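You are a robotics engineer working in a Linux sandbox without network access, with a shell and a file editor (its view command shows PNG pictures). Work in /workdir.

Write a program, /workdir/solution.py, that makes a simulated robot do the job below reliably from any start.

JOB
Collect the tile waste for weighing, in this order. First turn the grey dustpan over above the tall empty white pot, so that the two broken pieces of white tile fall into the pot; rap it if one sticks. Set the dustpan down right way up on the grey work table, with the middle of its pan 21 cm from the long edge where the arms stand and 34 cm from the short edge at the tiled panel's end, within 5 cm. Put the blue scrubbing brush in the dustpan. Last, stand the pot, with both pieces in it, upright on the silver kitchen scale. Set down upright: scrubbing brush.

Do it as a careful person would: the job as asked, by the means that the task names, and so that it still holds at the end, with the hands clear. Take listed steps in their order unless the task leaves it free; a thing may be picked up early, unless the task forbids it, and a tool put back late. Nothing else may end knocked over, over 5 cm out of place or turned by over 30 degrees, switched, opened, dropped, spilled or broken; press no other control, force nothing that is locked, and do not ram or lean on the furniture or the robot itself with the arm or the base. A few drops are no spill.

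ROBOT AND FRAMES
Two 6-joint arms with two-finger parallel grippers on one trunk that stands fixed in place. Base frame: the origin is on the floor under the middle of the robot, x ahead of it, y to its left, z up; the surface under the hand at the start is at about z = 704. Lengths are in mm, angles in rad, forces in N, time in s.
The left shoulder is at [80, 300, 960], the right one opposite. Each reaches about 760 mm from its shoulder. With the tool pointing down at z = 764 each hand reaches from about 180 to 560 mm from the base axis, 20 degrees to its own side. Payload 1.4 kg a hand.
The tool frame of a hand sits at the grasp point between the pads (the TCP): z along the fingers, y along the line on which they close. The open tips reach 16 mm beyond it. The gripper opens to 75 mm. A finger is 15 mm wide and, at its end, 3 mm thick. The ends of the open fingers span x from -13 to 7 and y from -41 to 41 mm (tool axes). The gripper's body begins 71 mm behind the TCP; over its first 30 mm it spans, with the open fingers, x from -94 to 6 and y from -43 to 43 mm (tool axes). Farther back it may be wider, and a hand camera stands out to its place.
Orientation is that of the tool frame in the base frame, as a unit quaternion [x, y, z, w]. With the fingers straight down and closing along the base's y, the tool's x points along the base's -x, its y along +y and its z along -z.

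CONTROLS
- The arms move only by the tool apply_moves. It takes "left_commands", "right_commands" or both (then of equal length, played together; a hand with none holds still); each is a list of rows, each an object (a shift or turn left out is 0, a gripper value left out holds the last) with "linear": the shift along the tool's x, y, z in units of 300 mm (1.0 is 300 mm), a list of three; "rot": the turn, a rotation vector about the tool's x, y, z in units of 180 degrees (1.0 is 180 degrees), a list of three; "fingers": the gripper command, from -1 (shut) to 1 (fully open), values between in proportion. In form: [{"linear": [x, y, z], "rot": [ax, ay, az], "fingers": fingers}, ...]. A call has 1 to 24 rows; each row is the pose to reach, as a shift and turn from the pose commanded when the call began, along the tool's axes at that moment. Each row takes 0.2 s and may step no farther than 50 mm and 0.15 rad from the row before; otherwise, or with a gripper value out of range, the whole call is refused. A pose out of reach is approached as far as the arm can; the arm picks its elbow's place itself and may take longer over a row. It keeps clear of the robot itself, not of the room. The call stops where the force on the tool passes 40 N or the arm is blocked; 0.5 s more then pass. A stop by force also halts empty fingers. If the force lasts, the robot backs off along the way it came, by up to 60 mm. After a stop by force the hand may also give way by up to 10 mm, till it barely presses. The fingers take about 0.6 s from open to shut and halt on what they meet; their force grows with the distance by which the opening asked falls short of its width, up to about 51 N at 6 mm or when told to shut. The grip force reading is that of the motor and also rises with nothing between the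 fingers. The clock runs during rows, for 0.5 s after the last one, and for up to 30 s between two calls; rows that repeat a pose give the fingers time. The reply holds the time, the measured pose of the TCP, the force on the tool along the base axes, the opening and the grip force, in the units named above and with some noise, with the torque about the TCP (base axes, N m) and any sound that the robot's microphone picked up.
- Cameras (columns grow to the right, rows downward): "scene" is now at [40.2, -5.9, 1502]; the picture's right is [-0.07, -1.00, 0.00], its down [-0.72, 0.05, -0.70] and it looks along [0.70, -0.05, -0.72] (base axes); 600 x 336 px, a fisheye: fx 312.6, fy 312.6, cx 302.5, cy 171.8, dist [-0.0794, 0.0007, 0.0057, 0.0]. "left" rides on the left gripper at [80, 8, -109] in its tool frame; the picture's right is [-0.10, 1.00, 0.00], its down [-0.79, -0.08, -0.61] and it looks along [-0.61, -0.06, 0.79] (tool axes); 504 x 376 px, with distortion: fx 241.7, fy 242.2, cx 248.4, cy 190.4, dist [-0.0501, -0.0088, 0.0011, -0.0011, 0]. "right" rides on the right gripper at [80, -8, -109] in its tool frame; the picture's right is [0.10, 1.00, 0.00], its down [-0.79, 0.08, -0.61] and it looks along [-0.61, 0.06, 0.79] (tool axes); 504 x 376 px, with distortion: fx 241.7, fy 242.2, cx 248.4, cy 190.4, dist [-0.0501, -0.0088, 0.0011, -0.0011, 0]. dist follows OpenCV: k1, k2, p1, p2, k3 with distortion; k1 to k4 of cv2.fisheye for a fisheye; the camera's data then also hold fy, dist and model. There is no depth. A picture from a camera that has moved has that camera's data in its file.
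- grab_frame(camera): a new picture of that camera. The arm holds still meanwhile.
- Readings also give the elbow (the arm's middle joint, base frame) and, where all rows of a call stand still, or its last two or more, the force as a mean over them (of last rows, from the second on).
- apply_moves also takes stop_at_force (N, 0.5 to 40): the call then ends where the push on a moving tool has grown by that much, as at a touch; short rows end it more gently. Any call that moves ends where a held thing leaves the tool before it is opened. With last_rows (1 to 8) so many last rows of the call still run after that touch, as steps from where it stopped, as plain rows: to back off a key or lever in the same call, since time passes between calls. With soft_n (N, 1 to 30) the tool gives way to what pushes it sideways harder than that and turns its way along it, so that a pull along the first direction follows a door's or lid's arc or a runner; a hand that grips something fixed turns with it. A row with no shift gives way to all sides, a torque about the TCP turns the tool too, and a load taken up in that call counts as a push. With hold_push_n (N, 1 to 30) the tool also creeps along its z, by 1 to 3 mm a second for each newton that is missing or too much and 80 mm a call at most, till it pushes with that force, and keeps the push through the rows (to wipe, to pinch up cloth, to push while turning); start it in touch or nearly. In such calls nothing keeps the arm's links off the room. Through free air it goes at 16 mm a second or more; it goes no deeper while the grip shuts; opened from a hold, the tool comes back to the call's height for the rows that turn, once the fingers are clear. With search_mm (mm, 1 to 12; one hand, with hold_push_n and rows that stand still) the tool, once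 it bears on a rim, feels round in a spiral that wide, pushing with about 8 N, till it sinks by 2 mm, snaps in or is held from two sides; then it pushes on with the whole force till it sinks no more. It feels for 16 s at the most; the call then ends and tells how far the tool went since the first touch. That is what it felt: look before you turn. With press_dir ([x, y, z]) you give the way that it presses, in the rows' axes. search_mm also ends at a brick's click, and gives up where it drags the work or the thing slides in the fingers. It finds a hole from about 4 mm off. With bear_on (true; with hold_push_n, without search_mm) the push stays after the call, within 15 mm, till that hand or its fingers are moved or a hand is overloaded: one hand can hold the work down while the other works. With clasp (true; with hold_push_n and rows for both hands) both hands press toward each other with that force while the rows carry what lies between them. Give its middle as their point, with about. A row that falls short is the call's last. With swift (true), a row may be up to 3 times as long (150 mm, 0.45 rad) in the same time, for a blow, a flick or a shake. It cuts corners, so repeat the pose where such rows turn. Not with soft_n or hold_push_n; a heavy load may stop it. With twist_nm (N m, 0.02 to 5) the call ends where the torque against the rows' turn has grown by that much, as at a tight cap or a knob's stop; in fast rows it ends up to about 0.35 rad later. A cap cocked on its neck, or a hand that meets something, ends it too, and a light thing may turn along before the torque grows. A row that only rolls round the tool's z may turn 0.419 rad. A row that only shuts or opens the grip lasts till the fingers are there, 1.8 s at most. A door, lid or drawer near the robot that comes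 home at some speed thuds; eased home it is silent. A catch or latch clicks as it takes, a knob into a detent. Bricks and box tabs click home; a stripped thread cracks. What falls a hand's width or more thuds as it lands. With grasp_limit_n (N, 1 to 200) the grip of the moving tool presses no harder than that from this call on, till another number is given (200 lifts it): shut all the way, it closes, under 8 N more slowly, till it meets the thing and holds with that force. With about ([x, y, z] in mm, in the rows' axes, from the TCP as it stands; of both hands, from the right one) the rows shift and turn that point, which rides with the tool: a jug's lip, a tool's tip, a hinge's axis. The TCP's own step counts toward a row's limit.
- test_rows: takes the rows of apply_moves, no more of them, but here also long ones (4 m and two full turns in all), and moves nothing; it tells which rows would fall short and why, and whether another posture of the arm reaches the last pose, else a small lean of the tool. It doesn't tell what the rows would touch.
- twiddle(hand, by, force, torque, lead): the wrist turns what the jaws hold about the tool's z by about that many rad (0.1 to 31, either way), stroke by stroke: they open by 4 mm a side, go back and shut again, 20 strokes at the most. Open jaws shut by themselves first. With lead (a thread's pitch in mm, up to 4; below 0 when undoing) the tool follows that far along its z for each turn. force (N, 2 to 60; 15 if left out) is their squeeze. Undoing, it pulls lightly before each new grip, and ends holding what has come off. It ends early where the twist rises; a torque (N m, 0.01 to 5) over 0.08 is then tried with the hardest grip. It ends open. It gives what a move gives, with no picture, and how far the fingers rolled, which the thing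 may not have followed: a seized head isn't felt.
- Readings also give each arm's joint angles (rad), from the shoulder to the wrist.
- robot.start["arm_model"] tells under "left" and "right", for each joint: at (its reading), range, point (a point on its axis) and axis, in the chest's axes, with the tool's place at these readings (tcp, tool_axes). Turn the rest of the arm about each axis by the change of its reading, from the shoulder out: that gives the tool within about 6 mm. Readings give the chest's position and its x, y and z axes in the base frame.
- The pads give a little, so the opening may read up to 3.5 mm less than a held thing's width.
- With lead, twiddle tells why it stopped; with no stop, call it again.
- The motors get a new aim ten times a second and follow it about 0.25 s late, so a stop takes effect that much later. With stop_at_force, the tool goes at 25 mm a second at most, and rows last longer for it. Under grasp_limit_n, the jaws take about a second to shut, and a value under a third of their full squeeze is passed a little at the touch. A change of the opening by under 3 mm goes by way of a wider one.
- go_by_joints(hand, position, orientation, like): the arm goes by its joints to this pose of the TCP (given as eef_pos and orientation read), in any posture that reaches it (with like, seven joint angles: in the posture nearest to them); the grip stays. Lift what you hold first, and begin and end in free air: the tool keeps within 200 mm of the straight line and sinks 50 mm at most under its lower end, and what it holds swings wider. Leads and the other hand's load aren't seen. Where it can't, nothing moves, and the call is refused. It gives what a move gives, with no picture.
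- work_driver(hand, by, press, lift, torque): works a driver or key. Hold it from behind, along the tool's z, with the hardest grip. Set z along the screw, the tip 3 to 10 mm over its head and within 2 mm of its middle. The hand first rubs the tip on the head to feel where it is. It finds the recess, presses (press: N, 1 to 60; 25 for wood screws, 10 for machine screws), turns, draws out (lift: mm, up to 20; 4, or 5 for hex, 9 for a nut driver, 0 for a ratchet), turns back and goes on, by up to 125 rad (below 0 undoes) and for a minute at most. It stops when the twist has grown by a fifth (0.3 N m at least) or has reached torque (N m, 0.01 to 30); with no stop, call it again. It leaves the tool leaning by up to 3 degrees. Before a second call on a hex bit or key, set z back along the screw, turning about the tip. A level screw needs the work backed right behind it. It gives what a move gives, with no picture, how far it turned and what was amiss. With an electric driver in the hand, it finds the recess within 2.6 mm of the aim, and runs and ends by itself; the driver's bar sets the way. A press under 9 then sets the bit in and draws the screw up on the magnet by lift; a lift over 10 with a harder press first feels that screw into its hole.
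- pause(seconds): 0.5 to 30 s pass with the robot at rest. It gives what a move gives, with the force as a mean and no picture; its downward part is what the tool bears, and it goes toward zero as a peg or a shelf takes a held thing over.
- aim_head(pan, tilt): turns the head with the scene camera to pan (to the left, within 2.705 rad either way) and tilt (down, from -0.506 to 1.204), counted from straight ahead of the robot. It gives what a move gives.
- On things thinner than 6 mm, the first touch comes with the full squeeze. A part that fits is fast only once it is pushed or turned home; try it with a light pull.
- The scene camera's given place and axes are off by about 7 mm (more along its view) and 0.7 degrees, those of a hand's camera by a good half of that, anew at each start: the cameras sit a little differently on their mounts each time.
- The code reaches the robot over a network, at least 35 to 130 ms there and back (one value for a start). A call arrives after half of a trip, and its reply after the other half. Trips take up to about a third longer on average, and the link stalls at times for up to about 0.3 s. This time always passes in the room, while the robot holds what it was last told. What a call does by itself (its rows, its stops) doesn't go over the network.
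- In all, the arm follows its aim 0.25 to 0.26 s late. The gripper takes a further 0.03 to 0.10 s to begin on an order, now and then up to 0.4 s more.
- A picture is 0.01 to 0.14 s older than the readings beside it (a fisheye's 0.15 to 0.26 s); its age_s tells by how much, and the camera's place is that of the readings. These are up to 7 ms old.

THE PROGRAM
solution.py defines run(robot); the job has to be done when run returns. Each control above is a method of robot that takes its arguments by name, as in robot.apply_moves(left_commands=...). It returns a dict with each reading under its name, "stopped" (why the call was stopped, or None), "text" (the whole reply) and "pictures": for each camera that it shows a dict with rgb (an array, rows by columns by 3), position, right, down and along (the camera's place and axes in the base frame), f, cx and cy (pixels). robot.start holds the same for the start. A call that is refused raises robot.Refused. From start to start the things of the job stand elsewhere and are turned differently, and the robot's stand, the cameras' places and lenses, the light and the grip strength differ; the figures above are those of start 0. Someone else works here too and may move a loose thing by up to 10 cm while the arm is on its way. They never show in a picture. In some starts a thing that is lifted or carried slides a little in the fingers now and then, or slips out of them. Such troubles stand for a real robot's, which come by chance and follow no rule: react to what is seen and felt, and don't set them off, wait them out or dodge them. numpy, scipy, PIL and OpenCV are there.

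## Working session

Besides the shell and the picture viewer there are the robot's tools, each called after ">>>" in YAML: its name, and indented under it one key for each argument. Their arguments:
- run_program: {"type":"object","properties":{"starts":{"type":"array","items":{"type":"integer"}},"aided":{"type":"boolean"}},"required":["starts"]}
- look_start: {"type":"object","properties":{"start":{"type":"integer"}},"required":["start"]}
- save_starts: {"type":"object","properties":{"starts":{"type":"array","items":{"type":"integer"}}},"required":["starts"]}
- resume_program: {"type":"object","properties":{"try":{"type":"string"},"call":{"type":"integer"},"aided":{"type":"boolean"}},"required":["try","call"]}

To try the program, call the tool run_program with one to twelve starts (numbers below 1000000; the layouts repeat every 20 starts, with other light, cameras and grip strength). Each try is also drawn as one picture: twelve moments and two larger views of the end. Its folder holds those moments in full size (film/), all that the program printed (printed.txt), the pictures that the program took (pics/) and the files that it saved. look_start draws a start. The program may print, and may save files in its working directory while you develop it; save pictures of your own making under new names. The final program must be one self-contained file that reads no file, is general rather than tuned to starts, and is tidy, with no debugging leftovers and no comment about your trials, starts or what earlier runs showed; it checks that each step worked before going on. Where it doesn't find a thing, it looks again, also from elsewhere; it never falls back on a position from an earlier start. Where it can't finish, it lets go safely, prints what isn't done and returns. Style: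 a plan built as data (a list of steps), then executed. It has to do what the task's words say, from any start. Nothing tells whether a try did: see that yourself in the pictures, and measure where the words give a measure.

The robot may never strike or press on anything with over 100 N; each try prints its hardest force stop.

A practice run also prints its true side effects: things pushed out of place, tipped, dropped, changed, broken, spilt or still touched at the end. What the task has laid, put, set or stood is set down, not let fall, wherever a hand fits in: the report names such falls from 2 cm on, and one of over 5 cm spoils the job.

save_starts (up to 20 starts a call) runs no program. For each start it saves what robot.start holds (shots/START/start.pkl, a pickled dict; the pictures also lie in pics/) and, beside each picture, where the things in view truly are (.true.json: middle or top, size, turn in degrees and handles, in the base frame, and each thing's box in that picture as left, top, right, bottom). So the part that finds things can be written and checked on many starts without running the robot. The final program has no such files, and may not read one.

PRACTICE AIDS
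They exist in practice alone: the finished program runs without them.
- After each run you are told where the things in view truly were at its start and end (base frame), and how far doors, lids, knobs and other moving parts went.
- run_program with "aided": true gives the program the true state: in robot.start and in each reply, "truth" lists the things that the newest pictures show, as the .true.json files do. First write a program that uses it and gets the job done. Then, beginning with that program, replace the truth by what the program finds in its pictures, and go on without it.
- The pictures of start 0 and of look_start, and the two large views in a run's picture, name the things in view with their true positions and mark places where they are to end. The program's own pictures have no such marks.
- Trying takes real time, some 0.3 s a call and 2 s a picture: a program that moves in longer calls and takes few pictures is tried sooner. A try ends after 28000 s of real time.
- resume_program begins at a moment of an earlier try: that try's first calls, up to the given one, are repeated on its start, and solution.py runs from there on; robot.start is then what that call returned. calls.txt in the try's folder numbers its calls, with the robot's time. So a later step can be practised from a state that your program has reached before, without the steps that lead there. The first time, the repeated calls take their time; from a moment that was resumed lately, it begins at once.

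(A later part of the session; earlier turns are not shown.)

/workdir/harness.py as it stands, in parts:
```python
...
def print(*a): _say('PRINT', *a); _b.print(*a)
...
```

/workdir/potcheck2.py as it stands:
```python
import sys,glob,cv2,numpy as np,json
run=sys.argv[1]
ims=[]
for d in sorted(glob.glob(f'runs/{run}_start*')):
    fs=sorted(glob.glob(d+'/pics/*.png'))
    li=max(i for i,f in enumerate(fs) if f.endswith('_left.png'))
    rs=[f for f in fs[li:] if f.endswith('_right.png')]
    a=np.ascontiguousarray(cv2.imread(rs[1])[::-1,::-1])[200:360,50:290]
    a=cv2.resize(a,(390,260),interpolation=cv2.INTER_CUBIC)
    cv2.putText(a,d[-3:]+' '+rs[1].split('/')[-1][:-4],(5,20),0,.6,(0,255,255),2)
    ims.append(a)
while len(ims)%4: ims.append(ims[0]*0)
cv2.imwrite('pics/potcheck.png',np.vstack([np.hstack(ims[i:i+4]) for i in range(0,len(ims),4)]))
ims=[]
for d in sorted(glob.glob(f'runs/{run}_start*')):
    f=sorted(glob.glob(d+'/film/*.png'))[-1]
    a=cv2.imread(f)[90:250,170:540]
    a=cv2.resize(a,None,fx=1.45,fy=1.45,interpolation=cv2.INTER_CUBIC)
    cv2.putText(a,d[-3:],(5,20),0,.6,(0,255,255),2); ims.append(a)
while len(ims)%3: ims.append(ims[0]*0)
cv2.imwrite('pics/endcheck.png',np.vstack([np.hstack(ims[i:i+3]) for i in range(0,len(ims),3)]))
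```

```bash
cd /workdir && sed -n 861,1140p solution.py
```

```text
def pot_grasp(pot):
    """On the right side of the rim, deep and leaning like the wall; in the frame of a pot with no yaw."""
    return turn(bearing("right", pot) - 8) @ shift(0, -62, 94) @ turn(0, 0, 5) @ turn(0, -20) @ DOWN


def lift_pot(job, rise):
    start = job.poses["pot"] = shift(*job.poses["pot"][:3, 3])
    grasp = pot_grasp(start)
    job.pick(job.right, "pot", grasp, [shift(0, 25, 135) @ grasp, shift(z=75) @ grasp])
    job.right.carry(shift(z=rise + 10) @ start, mm=12)
    job.right.settle(job.right.tool_for(shift(z=rise) @ start), 6, 3, 1)


def pot_at(job, position):
    """The held pot's pose at this place, turned with the arm's bearing."""
    spot = shift(*position)
    return spot @ turn(bearing("right", spot) - bearing("right", job.poses["pot"]))


def pan_goal(job):
    """The pan's frame with the middle of the pan 210 mm from the long edge and 340 mm from the short one."""
    return job.poses["table"] @ shift(210, -340) @ shift(-10)


def gap(points, pose, xs, ys):
    """The distance of points from a rectangle in the pose's frame."""
    local = place(inv(pose), points)[..., :2]
    return norm(local - np.clip(local, (xs[0], ys[0]), (xs[1], ys[1])), axis=-1)


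def pan_gap(points, pan):
    return np.minimum(gap(points, pan, (-80, 133), (-122, 122)), gap(points, pan, (-209, -80), (-12, 12)))


def pour_distance(position):
    return norm(from_shoulder("left", position)[:2])


def bring_pot_near(job):
    arm, start = job.right, job.poses["pot"][:3, 3]
    spots = start + box(range(-160, 41, 5), range(-60, 161, 5), [0])
    ways = start + np.linspace(0.3, 1, 8)[:, None, None] * (spots - start)
    room = np.min([pan_gap(ways, job.poses["dustpan"]).min(0), pan_gap(spots, pan_goal(job)),
                   gap(spots, job.poses["scale"], (-110, 110), (-85, 85)),
                   place(inv(job.poses["table"]), spots)[:, 0] + 24], 0) - POT_RADIUS
    excess = np.array([max(0, pour_distance(s) - POUR_RANGE + 25) for s in spots])
    spot = spots[np.argmin(excess + 3 * np.maximum(0, 28 - room) + 0.1 * norm(spots - start, axis=1))]
    lift_pot(job, 20)
    spot = pot_at(job, spot)
    arm.carry(shift(z=20) @ spot, mm=20)
    job.sight_load(arm)
    arm.settle(arm.tool_for(shift(z=20) @ spot), 3, 2, 2)
    arm.set_down(spot)
    job.poses["pot"], job.pot_brought = spot, True


def pot_is_near(job):
    return job.emptied or pour_distance(job.poses["pot"][:3, 3]) < POUR_RANGE + 35 * job.pot_brought


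def lift_pan(job, height):
    arm = job.left
    job.pick(arm, "dustpan", PAN_GRASP, PAN_STATIONS)
    arm.move(shift(10, 0, 55) @ twisted(arm.tool, np.radians([0, 0, 0, -6, -3, 0])), mm=12)
    arm.carry(shift(z=height) @ job.poses["dustpan"], mm=25)


def tip_pan(job, tips, spout):
    arm = job.left
    for tip in tips:
        arm.carry(tip.pose(job, spout), degrees=tip.pace)
        if tip.sighted:
            job.aim(arm, "pot")
            arm.settle(arm.tool_for(tip.pose(job, spout)), 5, 2, 2)


def empty_pan(job):
    arm = job.left
    if not arm.load:
        lift_pan(job, POT_HEIGHT + 45)
    job.aim(arm, "pot")
    foremost = job.pieces[0] if job.pieces else (0, -36, 0)
    tip_pan(job, TILT, (168, foremost[1] - 4, 0))
    tip_pan(job, GATHER, (88, -122, 10))
    gathered = pieces_in(job.sight_load(arm), arm.load_pose)
    spout = (np.mean(gathered or [(63, 0, 0)], 0)[0] + 4, -122, 54)
    tip_pan(job, TURN_OVER, spout)
    if job.turns:
        arm.rap()
    job.turns += 1
    back = [tip.pose(job, spout, min(8 * k, 25)) for k, tip in enumerate((GATHER + TURN_OVER)[::-1])]
    arm.carry(*back[1:], TILT[0].pose(job, (150, -80, 0), 25), mm=35, degrees=6)


def pan_is_empty(job):
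    return job.emptied


def place_pan(job):
    arm, goal = job.left, pan_goal(job)
    if not arm.load:
        lift_pan(job, 40)
    arm.carry(shift(z=arm.load_pose[2, 3] - TABLE_Z) @ goal, mm=35, degrees=7)
    job.sight_load(arm)
    arm.carry(shift(z=30) @ goal, mm=20)
    job.sight_load(arm)
    arm.settle(arm.tool_for(shift(z=25) @ goal), 4, 2, 2)
    arm.set_down(goal)
    job.poses["dustpan"] = goal


def pan_is_placed(job):
    return job.emptied and not job.left.load and apart(job.poses["dustpan"], pan_goal(job))[0] < 28


def brush_way(brush, grasp, pan, spot):
    """Up, round the way the wrist can turn, and then low and endways over the level part of the pan's wall."""
    lifted = shift(z=62) @ on_table(*brush[:2, 3], yaw_of(brush))
    swing = yaw_of(spot @ grasp @ DOWN) - yaw_of(lifted @ grasp @ DOWN)
    aside = (inv(pan) @ brush)[1, 3]
    crossing = [pan @ shift(-50, share * aside, 60) @ inv(pan) @ spot for share in (0.85, 0.15)]
    return [shift(z=16) @ lifted, lifted @ turn(swing / 2), lifted @ turn(swing), *crossing, shift(z=65) @ spot]


def comfort(tools):
    """The left arm's least ease on the way through these poses."""
    return min(ease("left", pose) for pose in route(tools, 80, 25))


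def best_brush_way(brush, pan):
    """The grasp and the place in the pan that the left arm finds easiest."""
    options = []
    for flip, lean, roll in product((0, 180), range(-30, 31, 15), range(-24, 25, 12)):
        grasp = shift(-10, 0, 71) @ turn(flip, lean, roll) @ DOWN
        for across, skew in product((90, -90), range(-32, 33, 16)):
            spot = pan @ shift(6, 0, 3) @ turn(across + skew)
            way = [pose @ grasp for pose in [brush, *brush_way(brush, grasp, pan, spot), spot]]
            fuss = 0.002 * (abs(lean) + abs(skew)) + 0.005 * abs(roll) + 0.001 * apart(*way[1:3])[1]
            options.append((min(0.3, comfort(way)) - fuss, grasp, spot))
    return max(options, key=lambda option: option[0])[1:]


def inspect_brush(job):
    """Tell how the brush lies, by the scene camera and the hand's together."""
    arm, seen, fits = job.left, job.poses["brush"], []
    lies = brush_lies(job.look("scene"), seen)
    arm.fingers(75)
    above = shift(*place(seen, (0, 0, 50))[:2], 890) @ turn(bearing("left", seen)) @ DOWN
    arm.move(arm.gateway(), reachable("left", above), mm=45, degrees=8)
    view = job.look("left")
    for score, pose in lies:
        covariance = doubt(pose, (12, 12, 5), 3, place(pose, (0, 0, 50))) + doubt(pose, 0, 3, arm.tool[:3, 3])
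        fits.append((score + 2 * fit(view, SHAPES["brush"], pose, covariance)[1], pose))
    job.poses["brush"] = max(fits, key=lambda f: f[0])[1]


def drawn_back(tool):
    """The way on which fingers that lie nearly level leave the handle's loop."""
    back = -unit(tool[:3, 2] * (1, 1, 0))
    return [shift(*60 * back) @ tool, shift(*95 * back + (0, 0, 20)) @ tool]


def best_righting(brush, pan):
    """The grasp on the lying brush's handle and the way to roll it upright beside the pan that leave the wrist most room."""
    handle, side, options = shift(-10, 0, 74.5), np.sign(brush[2, 1]), []
    for flip, lean, ahead, swing in product((0, 180), range(-30, 31, 15), (-35, 0), range(-195, 196, 15)):
        grasp = handle @ turn(0, 0, -94 * side) @ shift(z=5) @ turn(flip, lean) @ DOWN
        way = [shift(z=80) @ brush]
        for share, roll, height in ((0.5, 106, 96), (1, 106, 96), (1, 24, 94), (1, 24, 84)):
            spot = shift(*place(pan, (ahead, 235, height)))
            way.append(spot @ turn(yaw_of(brush) + share * swing, 0, roll * side) @ inv(handle))
        tools = [pose @ grasp for pose in [brush, *way]]
        room = min(0.18, comfort(tools[:4])) + 2 * min(0.28, comfort(tools[3:] + drawn_back(tools[-1])))
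        over_pan = pan_gap(place(tools[-1], (-43, 0, -150)), pan) < 20
        options.append((room - 0.15 * over_pan - 0.0015 * abs(lean) - 0.0001 * abs(swing), grasp, way))
    return max(options, key=lambda option: option[0])[1:]


def stand_brush_up(job):
    """Take the lying brush by its handle and roll it till it settles on its bristles."""
    arm = job.left
    grasp, way = best_righting(job.poses["brush"], job.poses["dustpan"])
    job.pick(arm, "brush", grasp, [grasp @ shift(z=-100), grasp @ shift(z=-55)], opening=38)
    arm.carry(*way[:-1], mm=20)
    arm.settle(arm.tool_for(way[-2]), 4, 2, 2)
    arm.touch_down(way[-1])
    arm.load = None
    arm.fingers(44)
    arm.move(*drawn_back(arm.tool), mm=15)


def place_brush(job):
    inspect_brush(job)
    arm, brush, pan = job.left, job.poses["brush"], job.poses["dustpan"]
    if tilt_of(brush) > 75:
        return stand_brush_up(job)
    grasp, spot = best_brush_way(brush, pan)
    job.pick(arm, "brush", grasp, [shift(z=85) @ grasp, shift(z=45) @ grasp])
    way = brush_way(brush, grasp, pan, spot)
    arm.carry(way[0], mm=15)
    arm.carry(*way[1:], degrees=7)
    job.aim_near(arm, "dustpan")
    arm.settle(arm.tool_for(shift(z=65) @ spot), 4, 2, 2)
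    arm.set_down(spot)
    job.poses["brush"] = spot


def brush_is_in_pan(job):
    ends = place(job.poses["brush"], [(-75, 0, 0), (75, 0, 0)])
    return stands(job.poses["brush"]) and gap(ends, job.poses["dustpan"], (-75, 95), (-118, 118)).max() == 0


def scale_middle(job):
    return place(job.poses["scale"], (18, 0, SCALE_HEIGHT))


def weigh_pot(job):
    arm = job.right
    lift_pot(job, 45)
    job.aim(arm, "scale")
    arm.carry(shift(z=30) @ pot_at(job, scale_middle(job)), mm=20)
    job.aim(arm, "scale")
    spot = pot_at(job, scale_middle(job))
    arm.settle(arm.tool_for(shift(z=30) @ spot), 3, 2, 2)
    arm.set_down(spot)
    job.poses["pot"] = spot


def pot_is_on_scale(job):
    return norm((job.poses["pot"][:3, 3] - scale_middle(job))[:2]) < 28


@dataclass(frozen=True)
class Step:
    title: str
    do: Callable
    is_done: Callable


PLAN = [
    Step("bring the pot within the left arm's range", bring_pot_near, pot_is_near),
    Step("turn the dustpan over above the pot", empty_pan, pan_is_empty),
    Step("set the dustpan down at its place", place_pan, pan_is_placed),
    Step("put the brush in the dustpan", place_brush, brush_is_in_pan),
    Step("stand the pot on the scale", weigh_pot, pot_is_on_scale),
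]
TRIES = 8


def run(robot):
    """After every step and every mishap, look again and take the first step that is not done or was broken off."""
    job, to_do, begun, troubled, tries = Job(robot), list(PLAN), None, False, Counter()
    while to_do and tries[to_do[0]] < TRIES:
        try:
            if troubled:
                job.let_go()
            job.review()
            to_do, troubled = list(PLAN), False
            while to_do and to_do[0] is not begun and to_do[0].is_done(job):
                to_do.pop(0)
            if to_do:
                begun = to_do[0]
                begun.do(job)
                begun = None
        except Mishap as mishap:
            print(f"Trouble: {mishap}.")
            troubled = True
        tries.update(to_do[:1])
    if to_do:
        with suppress(Mishap):
            job.let_go()
        print("Not done:", "; ".join(step.title for step in to_do))
    elif new_pieces_on(job.poses["table"], *job.table_views):
        print("Not done: a piece of tile lies on the table, not in the pot")
    else:
        print("Done.")
```

>>> run_program:
  starts: [4020,5141,6262,7383,8404,9525,10646,11767,12888,13909,14030,15151]

```text
start 4020: the program ran to its end; ended at 208 s after 121 calls; force stops 0; side effects: none; picture: runs/055_start4020/film.png
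truly, at the start (base frame, mm): dustpan middle [442.0, 205.0, 736.0], turned 0.0 degrees; mixing pot middle [442.0, -35.0, 769.0], turned -3.0 degrees; broken tile piece middle [550.0, 162.0, 714.0], turned -90.0 degrees; broken tile piece middle [462.0, 170.0, 711.0], turned -90.0 degrees; work table front strip top [380.0, -20.0, 704.0], turned -90.0 degrees; scrubbing brush middle [342.0, 474.0, 746.0], turned -160.0 degrees; dustpan top [480.0, 205.0, 709.0], turned 0.0 degrees; kitchen scale pan top [398.0, -265.0, 722.0], turned -90.0 degrees; kitchen scale middle [380.0, -265.0, 713.0], turned -90.0 degrees; kitchen scale tare button middle [294.0, -320.0, 723.0], slid to -0.0 (shut 0.0, open 2.0); rubber mallet middle [600.0, -175.0, 733.0], turned -87.0 degrees; tiling sponge middle [630.0, 475.0, 727.0]; notched spreader middle [600.0, -574.0, 739.0], turned -86.0 degrees; suction lifter middle [380.0, -690.0, 760.0], turned -90.0 degrees
truly, at the end (base frame, mm): dustpan middle [413.0, 239.0, 736.0], turned -1.0 degrees; mixing pot middle [404.0, -270.0, 787.0], turned -32.0 degrees; broken tile piece middle [393.0, -280.0, 737.0], turned -132.0 degrees; work table front strip top [380.0, -20.0, 704.0], turned -90.0 degrees; scrubbing brush middle [450.0, 249.0, 750.0], turned -91.0 degrees; dustpan top [451.0, 239.0, 709.0], turned -1.0 degrees; lifter lever middle [359.0, -690.0, 766.0], turned to 48.0 degrees (shut 48.0, open 0.0); suction lifter middle [380.0, -690.0, 760.0], turned -90.0 degrees; grout float middle [380.0, -870.0, 739.0], turned -98.0 degrees
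truly, parts that move: kitchen scale tare button slides from 0 (shut) to 2 (open) mm: -0 at the start, -0 to -0 on the way, -0 at the end; lifter lever turns from 48 (shut) to 0 (open) degrees: 48 at the start, 48 to 48 on the way, 48 at the end
Trouble: the brush is not where it was.
Done.

start 5141: the program ran to its end; ended at 254 s after 148 calls; force stops 0; side effects: none; picture: runs/055_start5141/film.png
truly, at the start (base frame, mm): dustpan middle [542.0, 70.0, 736.0], turned 0.0 degrees; mixing pot middle [516.0, -196.0, 769.0], turned -126.0 degrees; broken tile piece middle [650.0, 27.0, 714.0], turned -90.0 degrees; broken tile piece middle [562.0, 35.0, 711.0], turned -90.0 degrees; work table front strip top [480.0, -70.0, 704.0], turned -90.0 degrees; scrubbing brush middle [520.0, 443.0, 746.0], turned 116.0 degrees; dustpan top [580.0, 70.0, 709.0], turned 0.0 degrees; kitchen scale pan top [498.0, -400.0, 722.0], turned -90.0 degrees; kitchen scale middle [480.0, -400.0, 713.0], turned -90.0 degrees; kitchen scale tare button middle [394.0, -455.0, 723.0], slid to -0.0 (shut 0.0, open 2.0); rubber mallet middle [700.0, -310.0, 733.0], turned -87.0 degrees; tiling sponge middle [730.0, 425.0, 727.0]
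truly, at the end (base frame, mm): dustpan middle [511.0, 189.0, 736.0], turned -1.0 degrees; mixing pot middle [504.0, -405.0, 787.0], turned -154.0 degrees; work table front strip top [480.0, -70.0, 704.0], turned -90.0 degrees; scrubbing brush middle [556.0, 187.0, 750.0], turned 89.0 degrees; dustpan top [549.0, 188.0, 709.0], turned -1.0 degrees; kitchen scale pan top [498.0, -400.0, 722.0], turned -90.0 degrees; kitchen scale tare button middle [394.0, -455.0, 723.0], slid to -0.0 (shut 0.0, open 2.0); lifter lever middle [459.0, -740.0, 766.0], turned to 48.0 degrees (shut 48.0, open 0.0); suction lifter middle [480.0, -740.0, 760.0], turned -90.0 degrees; kitchen scale middle [480.0, -400.0, 713.0], turned -90.0 degrees
truly, parts that move: kitchen scale tare button slides from 0 (shut) to 2 (open) mm: -0 at the start, -0 to -0 on the way, -0 at the end; lifter lever turns from 48 (shut) to 0 (open) degrees: 48 at the start, 48 to 48 on the way, 48 at the end
Trouble: the brush is not where it was.
Done.

start 6262: the program ran to its end; ended at 237 s after 143 calls; force stops 0; side effects: none; picture: runs/055_start6262/film.png
truly, at the start (base frame, mm): dustpan middle [442.0, 148.0, 736.0], turned 0.0 degrees; mixing pot middle [438.0, -151.0, 769.0], turned 176.0 degrees; broken tile piece middle [550.0, 105.0, 714.0], turned -90.0 degrees; broken tile piece middle [462.0, 113.0, 711.0], turned -90.0 degrees; work table front strip top [380.0, -70.0, 704.0], turned -90.0 degrees; scrubbing brush middle [320.0, 444.0, 746.0], turned -31.0 degrees; dustpan top [480.0, 148.0, 709.0], turned 0.0 degrees; kitchen scale pan top [398.0, -322.0, 722.0], turned -90.0 degrees; kitchen scale middle [380.0, -322.0, 713.0], turned -90.0 degrees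; kitchen scale tare button middle [294.0, -377.0, 723.0], slid to -0.0 (shut 0.0, open 2.0); rubber mallet middle [600.0, -232.0, 733.0], turned -87.0 degrees; tiling sponge middle [630.0, 425.0, 727.0]; notched spreader middle [600.0, -624.0, 739.0], turned -86.0 degrees
truly, at the end (base frame, mm): dustpan middle [418.0, 184.0, 736.0], turned 0.0 degrees; mixing pot middle [405.0, -330.0, 787.0], turned 151.0 degrees; work table front strip top [380.0, -70.0, 704.0], turned -90.0 degrees; scrubbing brush middle [457.0, 181.0, 750.0], turned -74.0 degrees; dustpan top [456.0, 184.0, 709.0], turned 0.0 degrees; lifter lever middle [359.0, -740.0, 766.0], turned to 48.0 degrees (shut 48.0, open 0.0); suction lifter middle [380.0, -740.0, 760.0], turned -90.0 degrees; kitchen scale middle [380.0, -322.0, 713.0], turned -90.0 degrees; grout float middle [380.0, -920.0, 739.0], turned -98.0 degrees
truly, parts that move: kitchen scale tare button slides from 0 (shut) to 2 (open) mm: -0 at the start, -0 to -0 on the way, -0 at the end; lifter lever turns from 48 (shut) to 0 (open) degrees: 48 at the start, 48 to 48 on the way, 48 at the end
Trouble: the pot is not where it was.
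Done.

start 7383: the program ran to its end; ended at 225 s after 140 calls; force stops 0; side effects: none; picture: runs/055_start7383/film.png
truly, at the start (base frame, mm): dustpan middle [542.0, 15.0, 736.0], turned 0.0 degrees; mixing pot middle [500.0, -222.0, 769.0], turned 32.0 degrees; broken tile piece middle [650.0, -28.0, 714.0], turned -90.0 degrees; broken tile piece middle [562.0, -20.0, 711.0], turned -90.0 degrees; work table front strip top [480.0, -120.0, 704.0], turned -90.0 degrees; scrubbing brush middle [478.0, 392.0, 746.0], turned -26.0 degrees; dustpan top [580.0, 15.0, 709.0], turned 0.0 degrees; kitchen scale pan top [498.0, -455.0, 722.0], turned -90.0 degrees; kitchen scale middle [480.0, -455.0, 713.0], turned -90.0 degrees; kitchen scale tare button middle [394.0, -510.0, 723.0], slid to -0.0 (shut 0.0, open 2.0); tiling sponge middle [730.0, 375.0, 727.0]; rubber mallet middle [700.0, -365.0, 733.0], turned -87.0 degrees
truly, at the end (base frame, mm): dustpan middle [519.0, 141.0, 736.0], turned 0.0 degrees; mixing pot middle [508.0, -464.0, 787.0], turned -6.0 degrees; work table front strip top [480.0, -120.0, 704.0], turned -90.0 degrees; scrubbing brush middle [561.0, 131.0, 750.0], turned -90.0 degrees; dustpan top [556.0, 141.0, 709.0], turned 0.0 degrees; kitchen scale pan top [498.0, -455.0, 722.0], turned -90.0 degrees; kitchen scale tare button middle [394.0, -510.0, 723.0], slid to -0.0 (shut 0.0, open 2.0); kitchen scale middle [480.0, -455.0, 713.0], turned -90.0 degrees; lifter lever middle [459.0, -790.0, 766.0], turned to 48.0 degrees (shut 48.0, open 0.0); suction lifter middle [480.0, -790.0, 760.0], turned -90.0 degrees
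truly, parts that move: kitchen scale tare button slides from 0 (shut) to 2 (open) mm: -0 at the start, -0 to -0 on the way, -0 at the end; lifter lever turns from 48 (shut) to 0 (open) degrees: 48 at the start, 48 to 48 on the way, 48 at the end
Done.

start 8404: the program ran to its end; ended at 183 s after 119 calls; force stops 0; side effects: none; picture: runs/055_start8404/film.png
truly, at the start (base frame, mm): dustpan middle [476.0, 150.0, 736.0], turned 0.0 degrees; mixing pot middle [442.0, -82.0, 769.0], turned 146.0 degrees; broken tile piece middle [584.0, 107.0, 714.0], turned -90.0 degrees; broken tile piece middle [496.0, 115.0, 711.0], turned -90.0 degrees; work table front strip top [380.0, -20.0, 704.0], turned -90.0 degrees; scrubbing brush middle [354.0, 495.0, 746.0], turned 179.0 degrees; dustpan top [514.0, 150.0, 709.0], turned 0.0 degrees; kitchen scale pan top [432.0, -320.0, 722.0], turned -90.0 degrees; kitchen scale middle [414.0, -320.0, 713.0], turned -90.0 degrees; kitchen scale tare button middle [328.0, -375.0, 723.0], slid to -0.0 (shut 0.0, open 2.0); rubber mallet middle [634.0, -230.0, 733.0], turned -87.0 degrees; tiling sponge middle [630.0, 475.0, 727.0]; notched spreader middle [600.0, -574.0, 739.0], turned -86.0 degrees; lifter lever middle [359.0, -690.0, 766.0], turned to 48.0 degrees (shut 48.0, open 0.0); suction lifter middle [380.0, -690.0, 760.0], turned -90.0 degrees
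truly, at the end (base frame, mm): dustpan middle [420.0, 243.0, 736.0], turned 0.0 degrees; mixing pot middle [437.0, -326.0, 787.0], turned 112.0 degrees; broken tile piece middle [447.0, -332.0, 737.0], turned -130.0 degrees; work table front strip top [380.0, -20.0, 704.0], turned -90.0 degrees; scrubbing brush middle [465.0, 246.0, 750.0], turned -91.0 degrees; dustpan top [458.0, 243.0, 709.0], turned 0.0 degrees; lifter lever middle [359.0, -690.0, 766.0], turned to 48.0 degrees (shut 48.0, open 0.0); suction lifter middle [380.0, -690.0, 760.0], turned -90.0 degrees; grout float middle [380.0, -870.0, 739.0], turned -98.0 degrees; kitchen scale middle [414.0, -320.0, 713.0], turned -90.0 degrees; notched spreader middle [600.0, -574.0, 739.0], turned -86.0 degrees
truly, parts that move: kitchen scale tare button slides from 0 (shut) to 2 (open) mm: -0 at the start, -0 to -0 on the way, -0 at the end; lifter lever turns from 48 (shut) to 0 (open) degrees: 48 at the start, 48 to 48 on the way, 48 at the end
Done.

start 9525: the program ran to its end; ended at 182 s after 109 calls; force stops 0; side effects: none; picture: runs/055_start9525/film.png
truly, at the start (base frame, mm): dustpan middle [442.0, 256.0, 736.0], turned 0.0 degrees; mixing pot middle [429.0, -19.0, 769.0], turned -42.0 degrees; broken tile piece middle [550.0, 213.0, 714.0], turned -90.0 degrees; broken tile piece middle [462.0, 221.0, 711.0], turned -90.0 degrees; work table front strip top [380.0, -20.0, 704.0], turned -90.0 degrees; scrubbing brush middle [503.0, 505.0, 746.0], turned 85.0 degrees; dustpan top [480.0, 256.0, 709.0], turned 0.0 degrees; kitchen scale pan top [398.0, -214.0, 722.0], turned -90.0 degrees; kitchen scale middle [380.0, -214.0, 713.0], turned -90.0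 degrees; kitchen scale tare button middle [294.0, -269.0, 723.0], slid to -0.0 (shut 0.0, open 2.0); rubber mallet middle [600.0, -124.0, 733.0], turned -87.0 degrees; tiling sponge middle [630.0, 475.0, 727.0]; notched spreader middle [600.0, -574.0, 739.0], turned -86.0 degrees; suction lifter middle [380.0, -690.0, 760.0], turned -90.0 degrees
truly, at the end (base frame, mm): dustpan middle [416.0, 236.0, 736.0], turned -1.0 degrees; mixing pot middle [404.0, -218.0, 787.0], turned -62.0 degrees; work table front strip top [380.0, -20.0, 704.0], turned -90.0 degrees; scrubbing brush middle [457.0, 237.0, 750.0], turned 88.0 degrees; dustpan top [454.0, 235.0, 709.0], turned -1.0 degrees; lifter lever middle [359.0, -690.0, 766.0], turned to 48.0 degrees (shut 48.0, open 0.0); suction lifter middle [380.0, -690.0, 760.0], turned -90.0 degrees; grout float middle [380.0, -870.0, 739.0], turned -98.0 degrees; notched spreader middle [600.0, -574.0, 739.0], turned -86.0 degrees
truly, parts that move: kitchen scale tare button slides from 0 (shut) to 2 (open) mm: -0 at the start, -0 to -0 on the way, -0 at the end; lifter lever turns from 48 (shut) to 0 (open) degrees: 48 at the start, 48 to 48 on the way, 48 at the end
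Done.

start 10646: the program ran to its end; ended at 215 s after 122 calls; force stops 0; side effects: none; picture: runs/055_start10646/film.png
truly, at the start (base frame, mm): dustpan middle [542.0, 197.0, 736.0], turned 0.0 degrees; mixing pot middle [498.0, -72.0, 769.0], turned 143.0 degrees; broken tile piece middle [650.0, 154.0, 714.0], turned -90.0 degrees; broken tile piece middle [562.0, 162.0, 711.0], turned -90.0 degrees; work table front strip top [480.0, -70.0, 704.0], turned -90.0 degrees; scrubbing brush middle [509.0, 456.0, 746.0], turned 118.0 degrees; dustpan top [580.0, 197.0, 709.0], turned 0.0 degrees; kitchen scale pan top [498.0, -273.0, 722.0], turned -90.0 degrees; kitchen scale tare button middle [394.0, -328.0, 723.0], slid to -0.0 (shut 0.0, open 2.0); kitchen scale middle [480.0, -273.0, 713.0], turned -90.0 degrees; rubber mallet middle [700.0, -183.0, 733.0], turned -87.0 degrees; tiling sponge middle [730.0, 425.0, 727.0]
truly, at the end (base frame, mm): dustpan middle [515.0, 187.0, 736.0], turned 0.0 degrees; mixing pot middle [507.0, -280.0, 787.0], turned 114.0 degrees; work table front strip top [480.0, -70.0, 704.0], turned -90.0 degrees; scrubbing brush middle [558.0, 170.0, 750.0], turned 89.0 degrees; dustpan top [553.0, 186.0, 709.0], turned 0.0 degrees; lifter lever middle [459.0, -740.0, 766.0], turned to 48.0 degrees (shut 48.0, open 0.0); suction lifter middle [480.0, -740.0, 760.0], turned -90.0 degrees
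truly, parts that move: kitchen scale tare button slides from 0 (shut) to 2 (open) mm: -0 at the start, -0 to -0 on the way, -0 at the end; lifter lever turns from 48 (shut) to 0 (open) degrees: 48 at the start, 48 to 48 on the way, 48 at the end
Trouble: the brush is not where it was.
Done.

start 11767: the program ran to its end; ended at 188 s after 115 calls; force stops 0; side effects: none; picture: runs/055_start11767/film.png
truly, at the start (base frame, mm): dustpan middle [475.0, 100.0, 736.0], turned 0.0 degrees; mixing pot middle [436.0, -132.0, 769.0], turned 167.0 degrees; broken tile piece middle [583.0, 57.0, 714.0], turned -90.0 degrees; broken tile piece middle [495.0, 65.0, 711.0], turned -90.0 degrees; work table front strip top [380.0, -70.0, 704.0], turned -90.0 degrees; scrubbing brush middle [329.0, 386.0, 746.0], turned -167.0 degrees; dustpan top [513.0, 100.0, 709.0], turned 0.0 degrees; kitchen scale pan top [431.0, -370.0, 722.0], turned -90.0 degrees; kitchen scale middle [413.0, -370.0, 713.0], turned -90.0 degrees; kitchen scale tare button middle [327.0, -425.0, 723.0], slid to -0.0 (shut 0.0, open 2.0); rubber mallet middle [633.0, -280.0, 733.0], turned -87.0 degrees; tiling sponge middle [630.0, 425.0, 727.0]; notched spreader middle [600.0, -624.0, 739.0], turned -86.0 degrees
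truly, at the end (base frame, mm): dustpan middle [414.0, 189.0, 736.0], turned -1.0 degrees; mixing pot middle [440.0, -377.0, 787.0], turned 137.0 degrees; work table front strip top [380.0, -70.0, 704.0], turned -90.0 degrees; scrubbing brush middle [457.0, 188.0, 750.0], turned -92.0 degrees; dustpan top [452.0, 188.0, 709.0], turned -1.0 degrees; lifter lever middle [359.0, -740.0, 766.0], turned to 48.0 degrees (shut 48.0, open 0.0); suction lifter middle [380.0, -740.0, 760.0], turned -90.0 degrees; kitchen scale middle [413.0, -370.0, 713.0], turned -90.0 degrees; notched spreader middle [600.0, -624.0, 739.0], turned -86.0 degrees
truly, parts that move: kitchen scale tare button slides from 0 (shut) to 2 (open) mm: -0 at the start, -0 to -0 on the way, -0 at the end; lifter lever turns from 48 (shut) to 0 (open) degrees: 48 at the start, 48 to 48 on the way, 48 at the end
Done.

start 12888: the program ran to its end; ended at 217 s after 135 calls; force stops 0; side effects: none; picture: runs/055_start12888/film.png
truly, at the start (base frame, mm): dustpan middle [507.0, 50.0, 736.0], turned 0.0 degrees; mixing pot middle [448.0, -222.0, 769.0], turned 39.0 degrees; broken tile piece middle [615.0, 7.0, 714.0], turned -90.0 degrees; broken tile piece middle [527.0, 15.0, 711.0], turned -90.0 degrees; work table front strip top [480.0, -120.0, 704.0], turned -90.0 degrees; scrubbing brush middle [554.0, 377.0, 746.0], turned 155.0 degrees; dustpan top [545.0, 50.0, 709.0], turned 0.0 degrees; kitchen scale pan top [463.0, -420.0, 722.0], turned -90.0 degrees; kitchen scale middle [445.0, -420.0, 713.0], turned -90.0 degrees; kitchen scale tare button middle [359.0, -475.0, 723.0], slid to -0.0 (shut 0.0, open 2.0); rubber mallet middle [665.0, -330.0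, 733.0], turned -87.0 degrees; tiling sponge middle [730.0, 375.0, 727.0]
truly, at the end (base frame, mm): dustpan middle [523.0, 146.0, 736.0], turned -1.0 degrees; mixing pot middle [465.0, -429.0, 787.0], turned -12.0 degrees; work table front strip top [480.0, -120.0, 704.0], turned -90.0 degrees; scrubbing brush middle [573.0, 139.0, 750.0], turned 107.0 degrees; dustpan top [561.0, 145.0, 709.0], turned -1.0 degrees; kitchen scale pan top [463.0, -420.0, 722.0], turned -90.0 degrees; kitchen scale tare button middle [359.0, -475.0, 723.0], slid to -0.0 (shut 0.0, open 2.0); kitchen scale middle [445.0, -420.0, 713.0], turned -90.0 degrees; lifter lever middle [459.0, -790.0, 766.0], turned to 48.0 degrees (shut 48.0, open 0.0); suction lifter middle [480.0, -790.0, 760.0], turned -90.0 degrees
truly, parts that move: kitchen scale tare button slides from 0 (shut) to 2 (open) mm: -0 at the start, -0 to -0 on the way, -0 at the end; lifter lever turns from 48 (shut) to 0 (open) degrees: 48 at the start, 48 to 48 on the way, 48 at the end
Done.

start 13909: the program ran to its end; ended at 223 s after 139 calls; force stops 0; side effects: none; picture: runs/055_start13909/film.png
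truly, at the start (base frame, mm): dustpan middle [527.0, 100.0, 736.0], turned 0.0 degrees; mixing pot middle [522.0, -185.0, 769.0], turned 5.0 degrees; broken tile piece middle [635.0, 57.0, 714.0], turned -90.0 degrees; broken tile piece middle [547.0, 65.0, 711.0], turned -90.0 degrees; work table front strip top [430.0, -70.0, 704.0], turned -90.0 degrees; scrubbing brush middle [413.0, 446.0, 746.0], turned 59.0 degrees; dustpan top [565.0, 100.0, 709.0], turned 0.0 degrees; kitchen scale pan top [483.0, -370.0, 722.0], turned -90.0 degrees; kitchen scale middle [465.0, -370.0, 713.0], turned -90.0 degrees; kitchen scale tare button middle [379.0, -425.0, 723.0], slid to -0.0 (shut 0.0, open 2.0); rubber mallet middle [685.0, -280.0, 733.0], turned -87.0 degrees; tiling sponge middle [680.0, 425.0, 727.0]; notched spreader middle [650.0, -624.0, 739.0], turned -86.0 degrees
truly, at the end (base frame, mm): dustpan middle [465.0, 186.0, 736.0], turned -2.0 degrees; mixing pot middle [496.0, -377.0, 787.0], turned -24.0 degrees; work table front strip top [430.0, -70.0, 704.0], turned -90.0 degrees; scrubbing brush middle [508.0, 184.0, 750.0], turned 87.0 degrees; dustpan top [503.0, 185.0, 709.0], turned -2.0 degrees; kitchen scale pan top [483.0, -370.0, 722.0], turned -90.0 degrees; lifter lever middle [409.0, -740.0, 766.0], turned to 48.0 degrees (shut 48.0, open 0.0); kitchen scale tare button middle [379.0, -425.0, 723.0], slid to -0.0 (shut 0.0, open 2.0); suction lifter middle [430.0, -740.0, 760.0], turned -90.0 degrees; kitchen scale middle [465.0, -370.0, 713.0], turned -90.0 degrees
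truly, parts that move: kitchen scale tare button slides from 0 (shut) to 2 (open) mm: -0 at the start, -0 to -0 on the way, -0 at the end; lifter lever turns from 48 (shut) to 0 (open) degrees: 48 at the start, 48 to 48 on the way, 48 at the end
Done.

start 14030: the program ran to its end; ended at 221 s after 137 calls; force stops 0; side effects: none; picture: runs/055_start14030/film.png
truly, at the start (base frame, mm): dustpan middle [492.0, 84.0, 736.0], turned 0.0 degrees; mixing pot middle [493.0, -184.0, 769.0], turned -103.0 degrees; broken tile piece middle [600.0, 41.0, 714.0], turned -90.0 degrees; broken tile piece middle [512.0, 49.0, 711.0], turned -90.0 degrees; work table front strip top [430.0, -120.0, 704.0], turned -90.0 degrees; scrubbing brush middle [445.0, 402.0, 746.0], turned -156.0 degrees; dustpan top [530.0, 84.0, 709.0], turned 0.0 degrees; kitchen scale pan top [448.0, -386.0, 722.0], turned -90.0 degrees; kitchen scale middle [430.0, -386.0, 713.0], turned -90.0 degrees; kitchen scale tare button middle [344.0, -441.0, 723.0], slid to -0.0 (shut 0.0, open 2.0); rubber mallet middle [650.0, -296.0, 733.0], turned -87.0 degrees; tiling sponge middle [680.0, 375.0, 727.0]
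truly, at the end (base frame, mm): dustpan middle [475.0, 145.0, 736.0], turned -1.0 degrees; mixing pot middle [458.0, -390.0, 787.0], turned -119.0 degrees; work table front strip top [430.0, -120.0, 704.0], turned -90.0 degrees; scrubbing brush middle [511.0, 152.0, 750.0], turned -91.0 degrees; dustpan top [513.0, 144.0, 709.0], turned -1.0 degrees; kitchen scale pan top [448.0, -386.0, 722.0], turned -90.0 degrees; kitchen scale tare button middle [344.0, -441.0, 723.0], slid to -0.0 (shut 0.0, open 2.0); lifter lever middle [409.0, -790.0, 766.0], turned to 48.0 degrees (shut 48.0, open 0.0); kitchen scale middle [430.0, -386.0, 713.0], turned -90.0 degrees; suction lifter middle [430.0, -790.0, 760.0], turned -90.0 degrees
truly, parts that move: kitchen scale tare button slides from 0 (shut) to 2 (open) mm: -0 at the start, -0 to -0 on the way, -0 at the end; lifter lever turns from 48 (shut) to 0 (open) degrees: 48 at the start, 48 to 48 on the way, 48 at the end
Done.

start 15151: the program ran to its end; ended at 213 s after 124 calls; force stops 0; side effects: none; picture: runs/055_start15151/film.png
truly, at the start (base frame, mm): dustpan middle [492.0, 197.0, 736.0], turned 0.0 degrees; mixing pot middle [478.0, -55.0, 769.0], turned -155.0 degrees; broken tile piece middle [600.0, 154.0, 714.0], turned -90.0 degrees; broken tile piece middle [512.0, 162.0, 711.0], turned -90.0 degrees; work table front strip top [430.0, -20.0, 704.0], turned -90.0 degrees; scrubbing brush middle [388.0, 485.0, 746.0], turned 135.0 degrees; dustpan top [530.0, 197.0, 709.0], turned 0.0 degrees; kitchen scale pan top [448.0, -273.0, 722.0], turned -90.0 degrees; kitchen scale tare button middle [344.0, -328.0, 723.0], slid to -0.0 (shut 0.0, open 2.0); kitchen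 scale middle [430.0, -273.0, 713.0], turned -90.0 degrees; rubber mallet middle [650.0, -183.0, 733.0], turned -87.0 degrees; tiling sponge middle [680.0, 475.0, 727.0]; notched spreader middle [650.0, -574.0, 739.0], turned -86.0 degrees; lifter lever middle [409.0, -690.0, 766.0], turned to 48.0 degrees (shut 48.0, open 0.0); suction lifter middle [430.0, -690.0, 760.0], turned -90.0 degrees
truly, at the end (base frame, mm): dustpan middle [473.0, 246.0, 736.0], turned 0.0 degrees; mixing pot middle [459.0, -280.0, 787.0], turned 177.0 degrees; broken tile piece middle [472.0, -277.0, 737.0], turned -119.0 degrees; work table front strip top [430.0, -20.0, 704.0], turned -90.0 degrees; scrubbing brush middle [511.0, 234.0, 750.0], turned 106.0 degrees; dustpan top [511.0, 246.0, 709.0], turned 0.0 degrees; lifter lever middle [409.0, -690.0, 766.0], turned to 48.0 degrees (shut 48.0, open 0.0); suction lifter middle [430.0, -690.0, 760.0], turned -90.0 degrees; grout float middle [430.0, -870.0, 739.0], turned -98.0 degrees; kitchen scale middle [430.0, -273.0, 713.0], turned -90.0 degrees
truly, parts that move: kitchen scale tare button slides from 0 (shut) to 2 (open) mm: -0 at the start, -0 to -0 on the way, -0 at the end; lifter lever turns from 48 (shut) to 0 (open) degrees: 48 at the start, 48 to 48 on the way, 48 at the end
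Trouble: the brush is not where it was.
Done.
```

```bash
cd /workdir && python3 potcheck2.py 055 && python3 - <<'EOF'
import numpy as np
R={4020:((380,-20),(451,239),(398,-265),(404,-270)),5141:((480,-70),(549,188),(498,-400),(504,-405)),6262:((380,-70),(456,184),(398,-322),(405,-330)),
7383:((480,-120),(556,141),(498,-455),(508,-464)),8404:((380,-20),(458,243),(432,-320),(437,-326)),9525:((380,-20),(454,235),(398,-214),(404,-218)),
10646:((480,-70),(553,186),(498,-273),(507,-280)),11767:((380,-70),(452,188),(431,-370),(440,-377)),12888:((480,-120),(561,145),(463,-420),(465,-429)),
13909:((430,-70),(503,185),(483,-370),(496,-377)),14030:((430,-120),(513,144),(448,-386),(458,-390)),15151:((430,-20),(511,246),(448,-273),(459,-280))}
for s,(a,b,c,d) in R.items():
    print(s, round(float(np.hypot(*(np.array(b)-np.array(a)-(70,270)))),1), round(float(np.hypot(*(np.array(d)-c))),1))
EOF
grep -l Trouble runs/05[345]_*/printed.txt | wc -l; grep -H Trouble runs/05[345]_*/printed.txt; cmp solution.py runs/055_start4020/solution.py && echo unchanged
```

```text
4020 11.0 7.8
5141 12.0 7.8
6262 17.1 10.6
7383 10.8 13.5
8404 10.6 7.8
9525 15.5 7.2
10646 14.3 11.4
11767 12.2 11.4
12888 12.1 9.2
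13909 15.3 14.8
14030 14.3 10.8
15151 11.7 13.0
12
runs/053_start301/printed.txt:Trouble: the pot is not where it was.
runs/053_start301/printed.txt:Trouble: the dustpan is not where it was.
runs/053_start301/printed.txt:Trouble: the brush left the fingers.
runs/053_start303/printed.txt:Trouble: the brush is not where it was.
runs/053_start304/printed.txt:Trouble: the brush is not where it was.
runs/053_start308/printed.txt:Trouble: the brush left the fingers.
runs/054_start316/printed.txt:Trouble: the brush is not where it was.
runs/054_start318/printed.txt:Trouble: the brush is not where it was.
runs/054_start319/printed.txt:Trouble: the brush is not where it was.
runs/055_start10646/printed.txt:Trouble: the brush is not where it was.
runs/055_start15151/printed.txt:Trouble: the brush is not where it was.
runs/055_start4020/printed.txt:Trouble: the brush is not where it was.
runs/055_start5141/printed.txt:Trouble: the brush is not where it was.
runs/055_start6262/printed.txt:Trouble: the pot is not where it was.
unchanged
```

View /workdir/pics/potcheck.png

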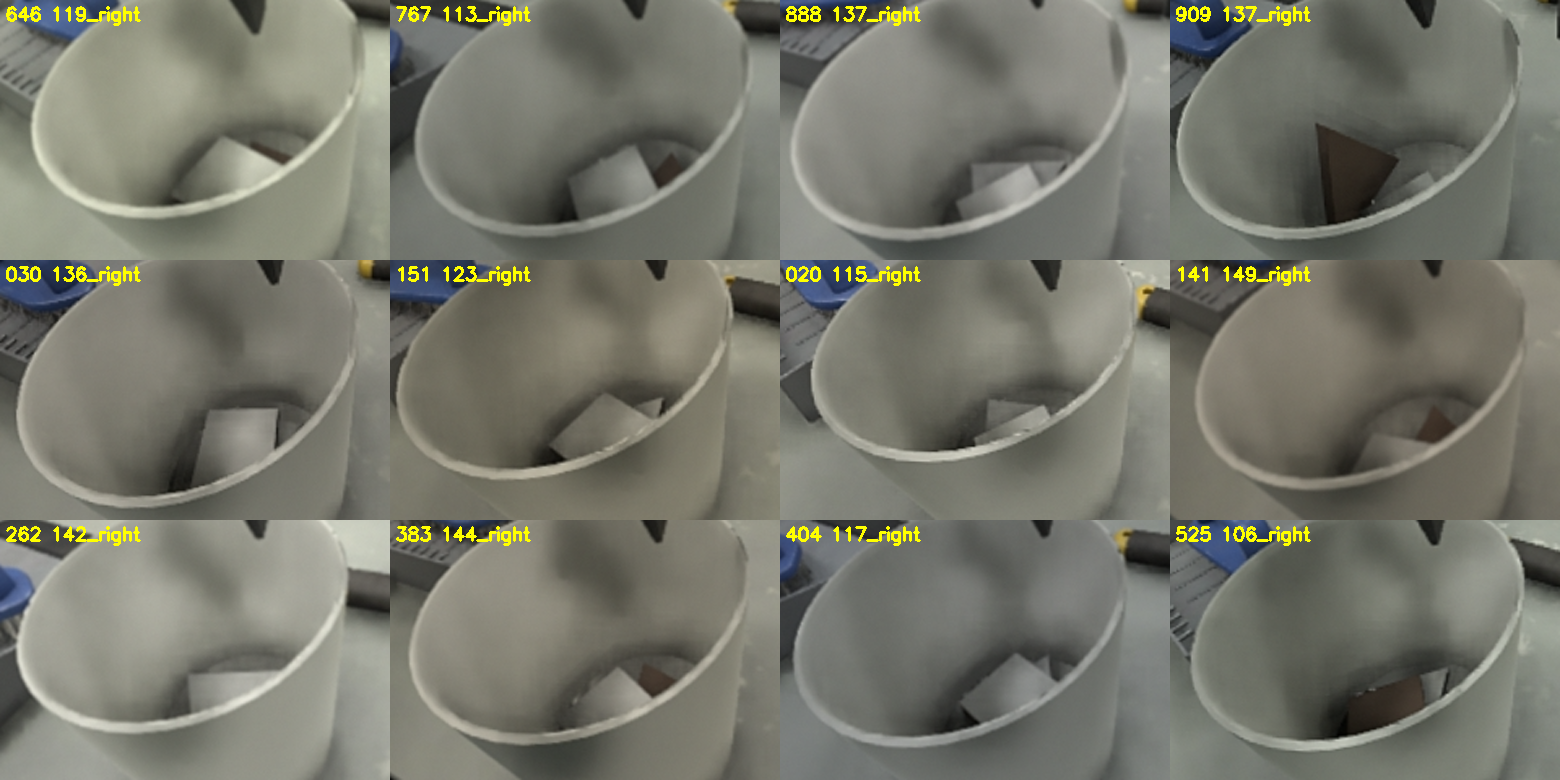

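View /workdir/pics/endcheck.png

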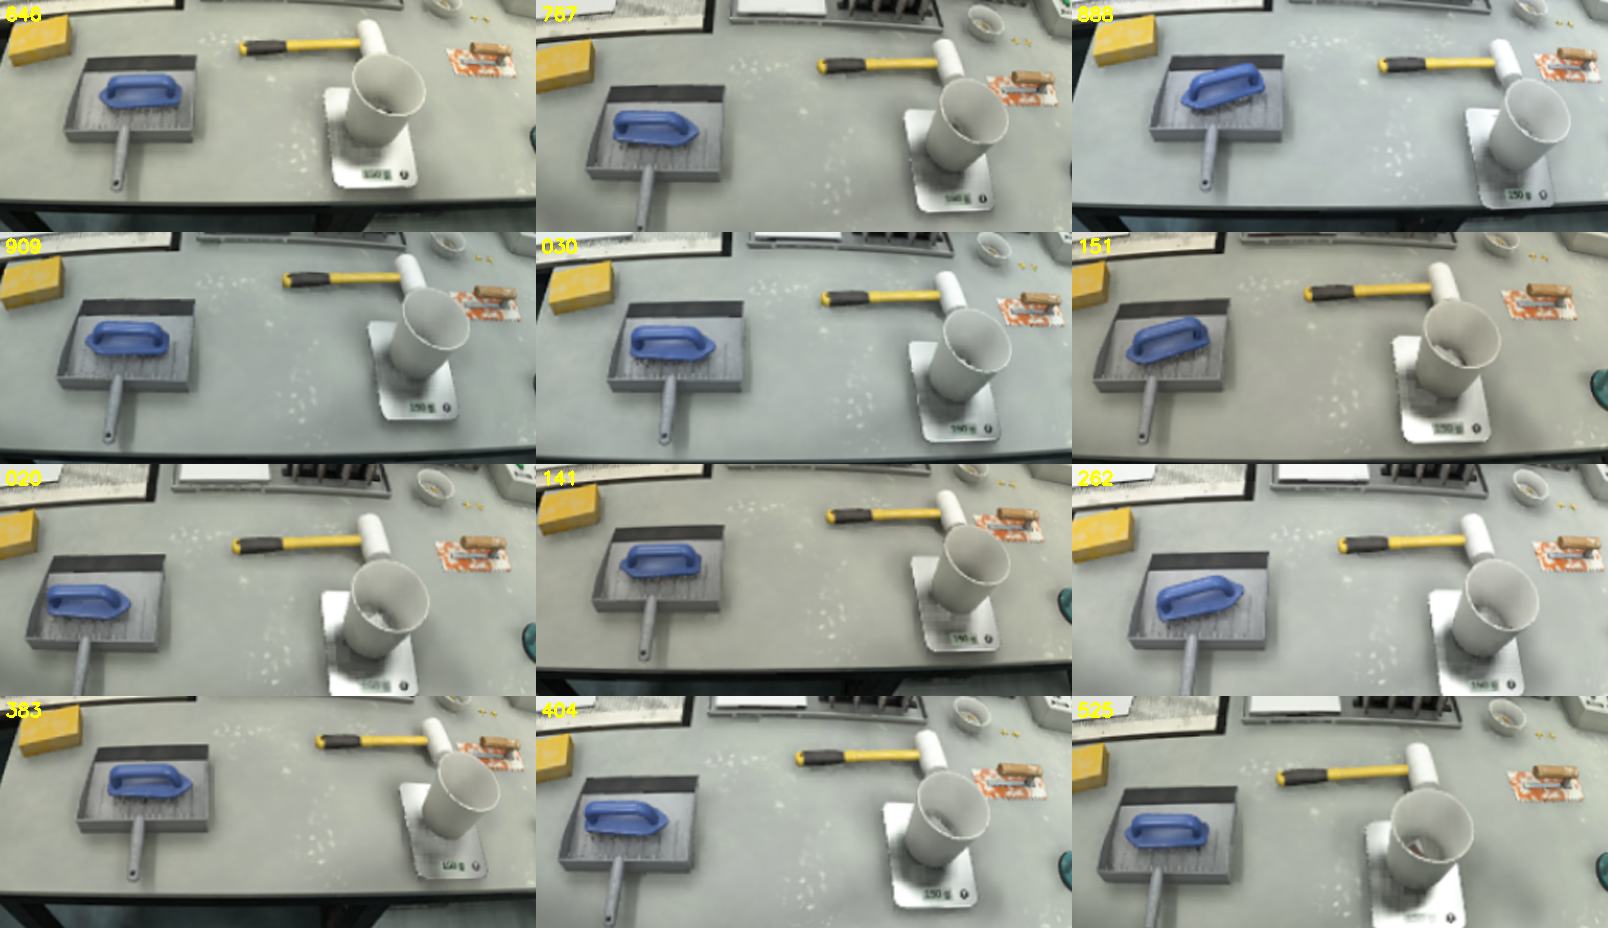

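```bash
cd /workdir && python3 - <<'EOF'
import glob,cv2,numpy as np
rows=[]
cols=[]
for d,(cx,cy) in [('053_start300',(430,243)),('053_start307',(463,228)),('054_start315',(429,225)),('055_start14030',(464,225)),('055_start6262',(458,243))]:
    d='runs/'+d
    fs=sorted(glob.glob(d+'/pics/*.png'))
    li=max(i for i,f in enumerate(fs) if f.endswith('_left.png'))
    rs=[f for f in fs[li:] if f.endswith('_right.png')]
    a=np.ascontiguousarray(cv2.imread(rs[0])[::-1,::-1])[246:376,130:290]
    a=cv2.resize(a,(320,260),interpolation=cv2.INTER_CUBIC)
    cv2.putText(a,d.split('start')[1],(5,20),0,.6,(0,255,255),2)
    e=cv2.imread(sorted(glob.glob(d+'/film/*.png'))[-1])[cy-12:cy+12,cx-20:cx+20]
    e=cv2.resize(e,(320,192),interpolation=cv2.INTER_LANCZOS4)
    cols.append(np.vstack([a,e]))
cv2.imwrite('pics/five.png',np.hstack(cols))
EOF
```

```text
(no output)
```

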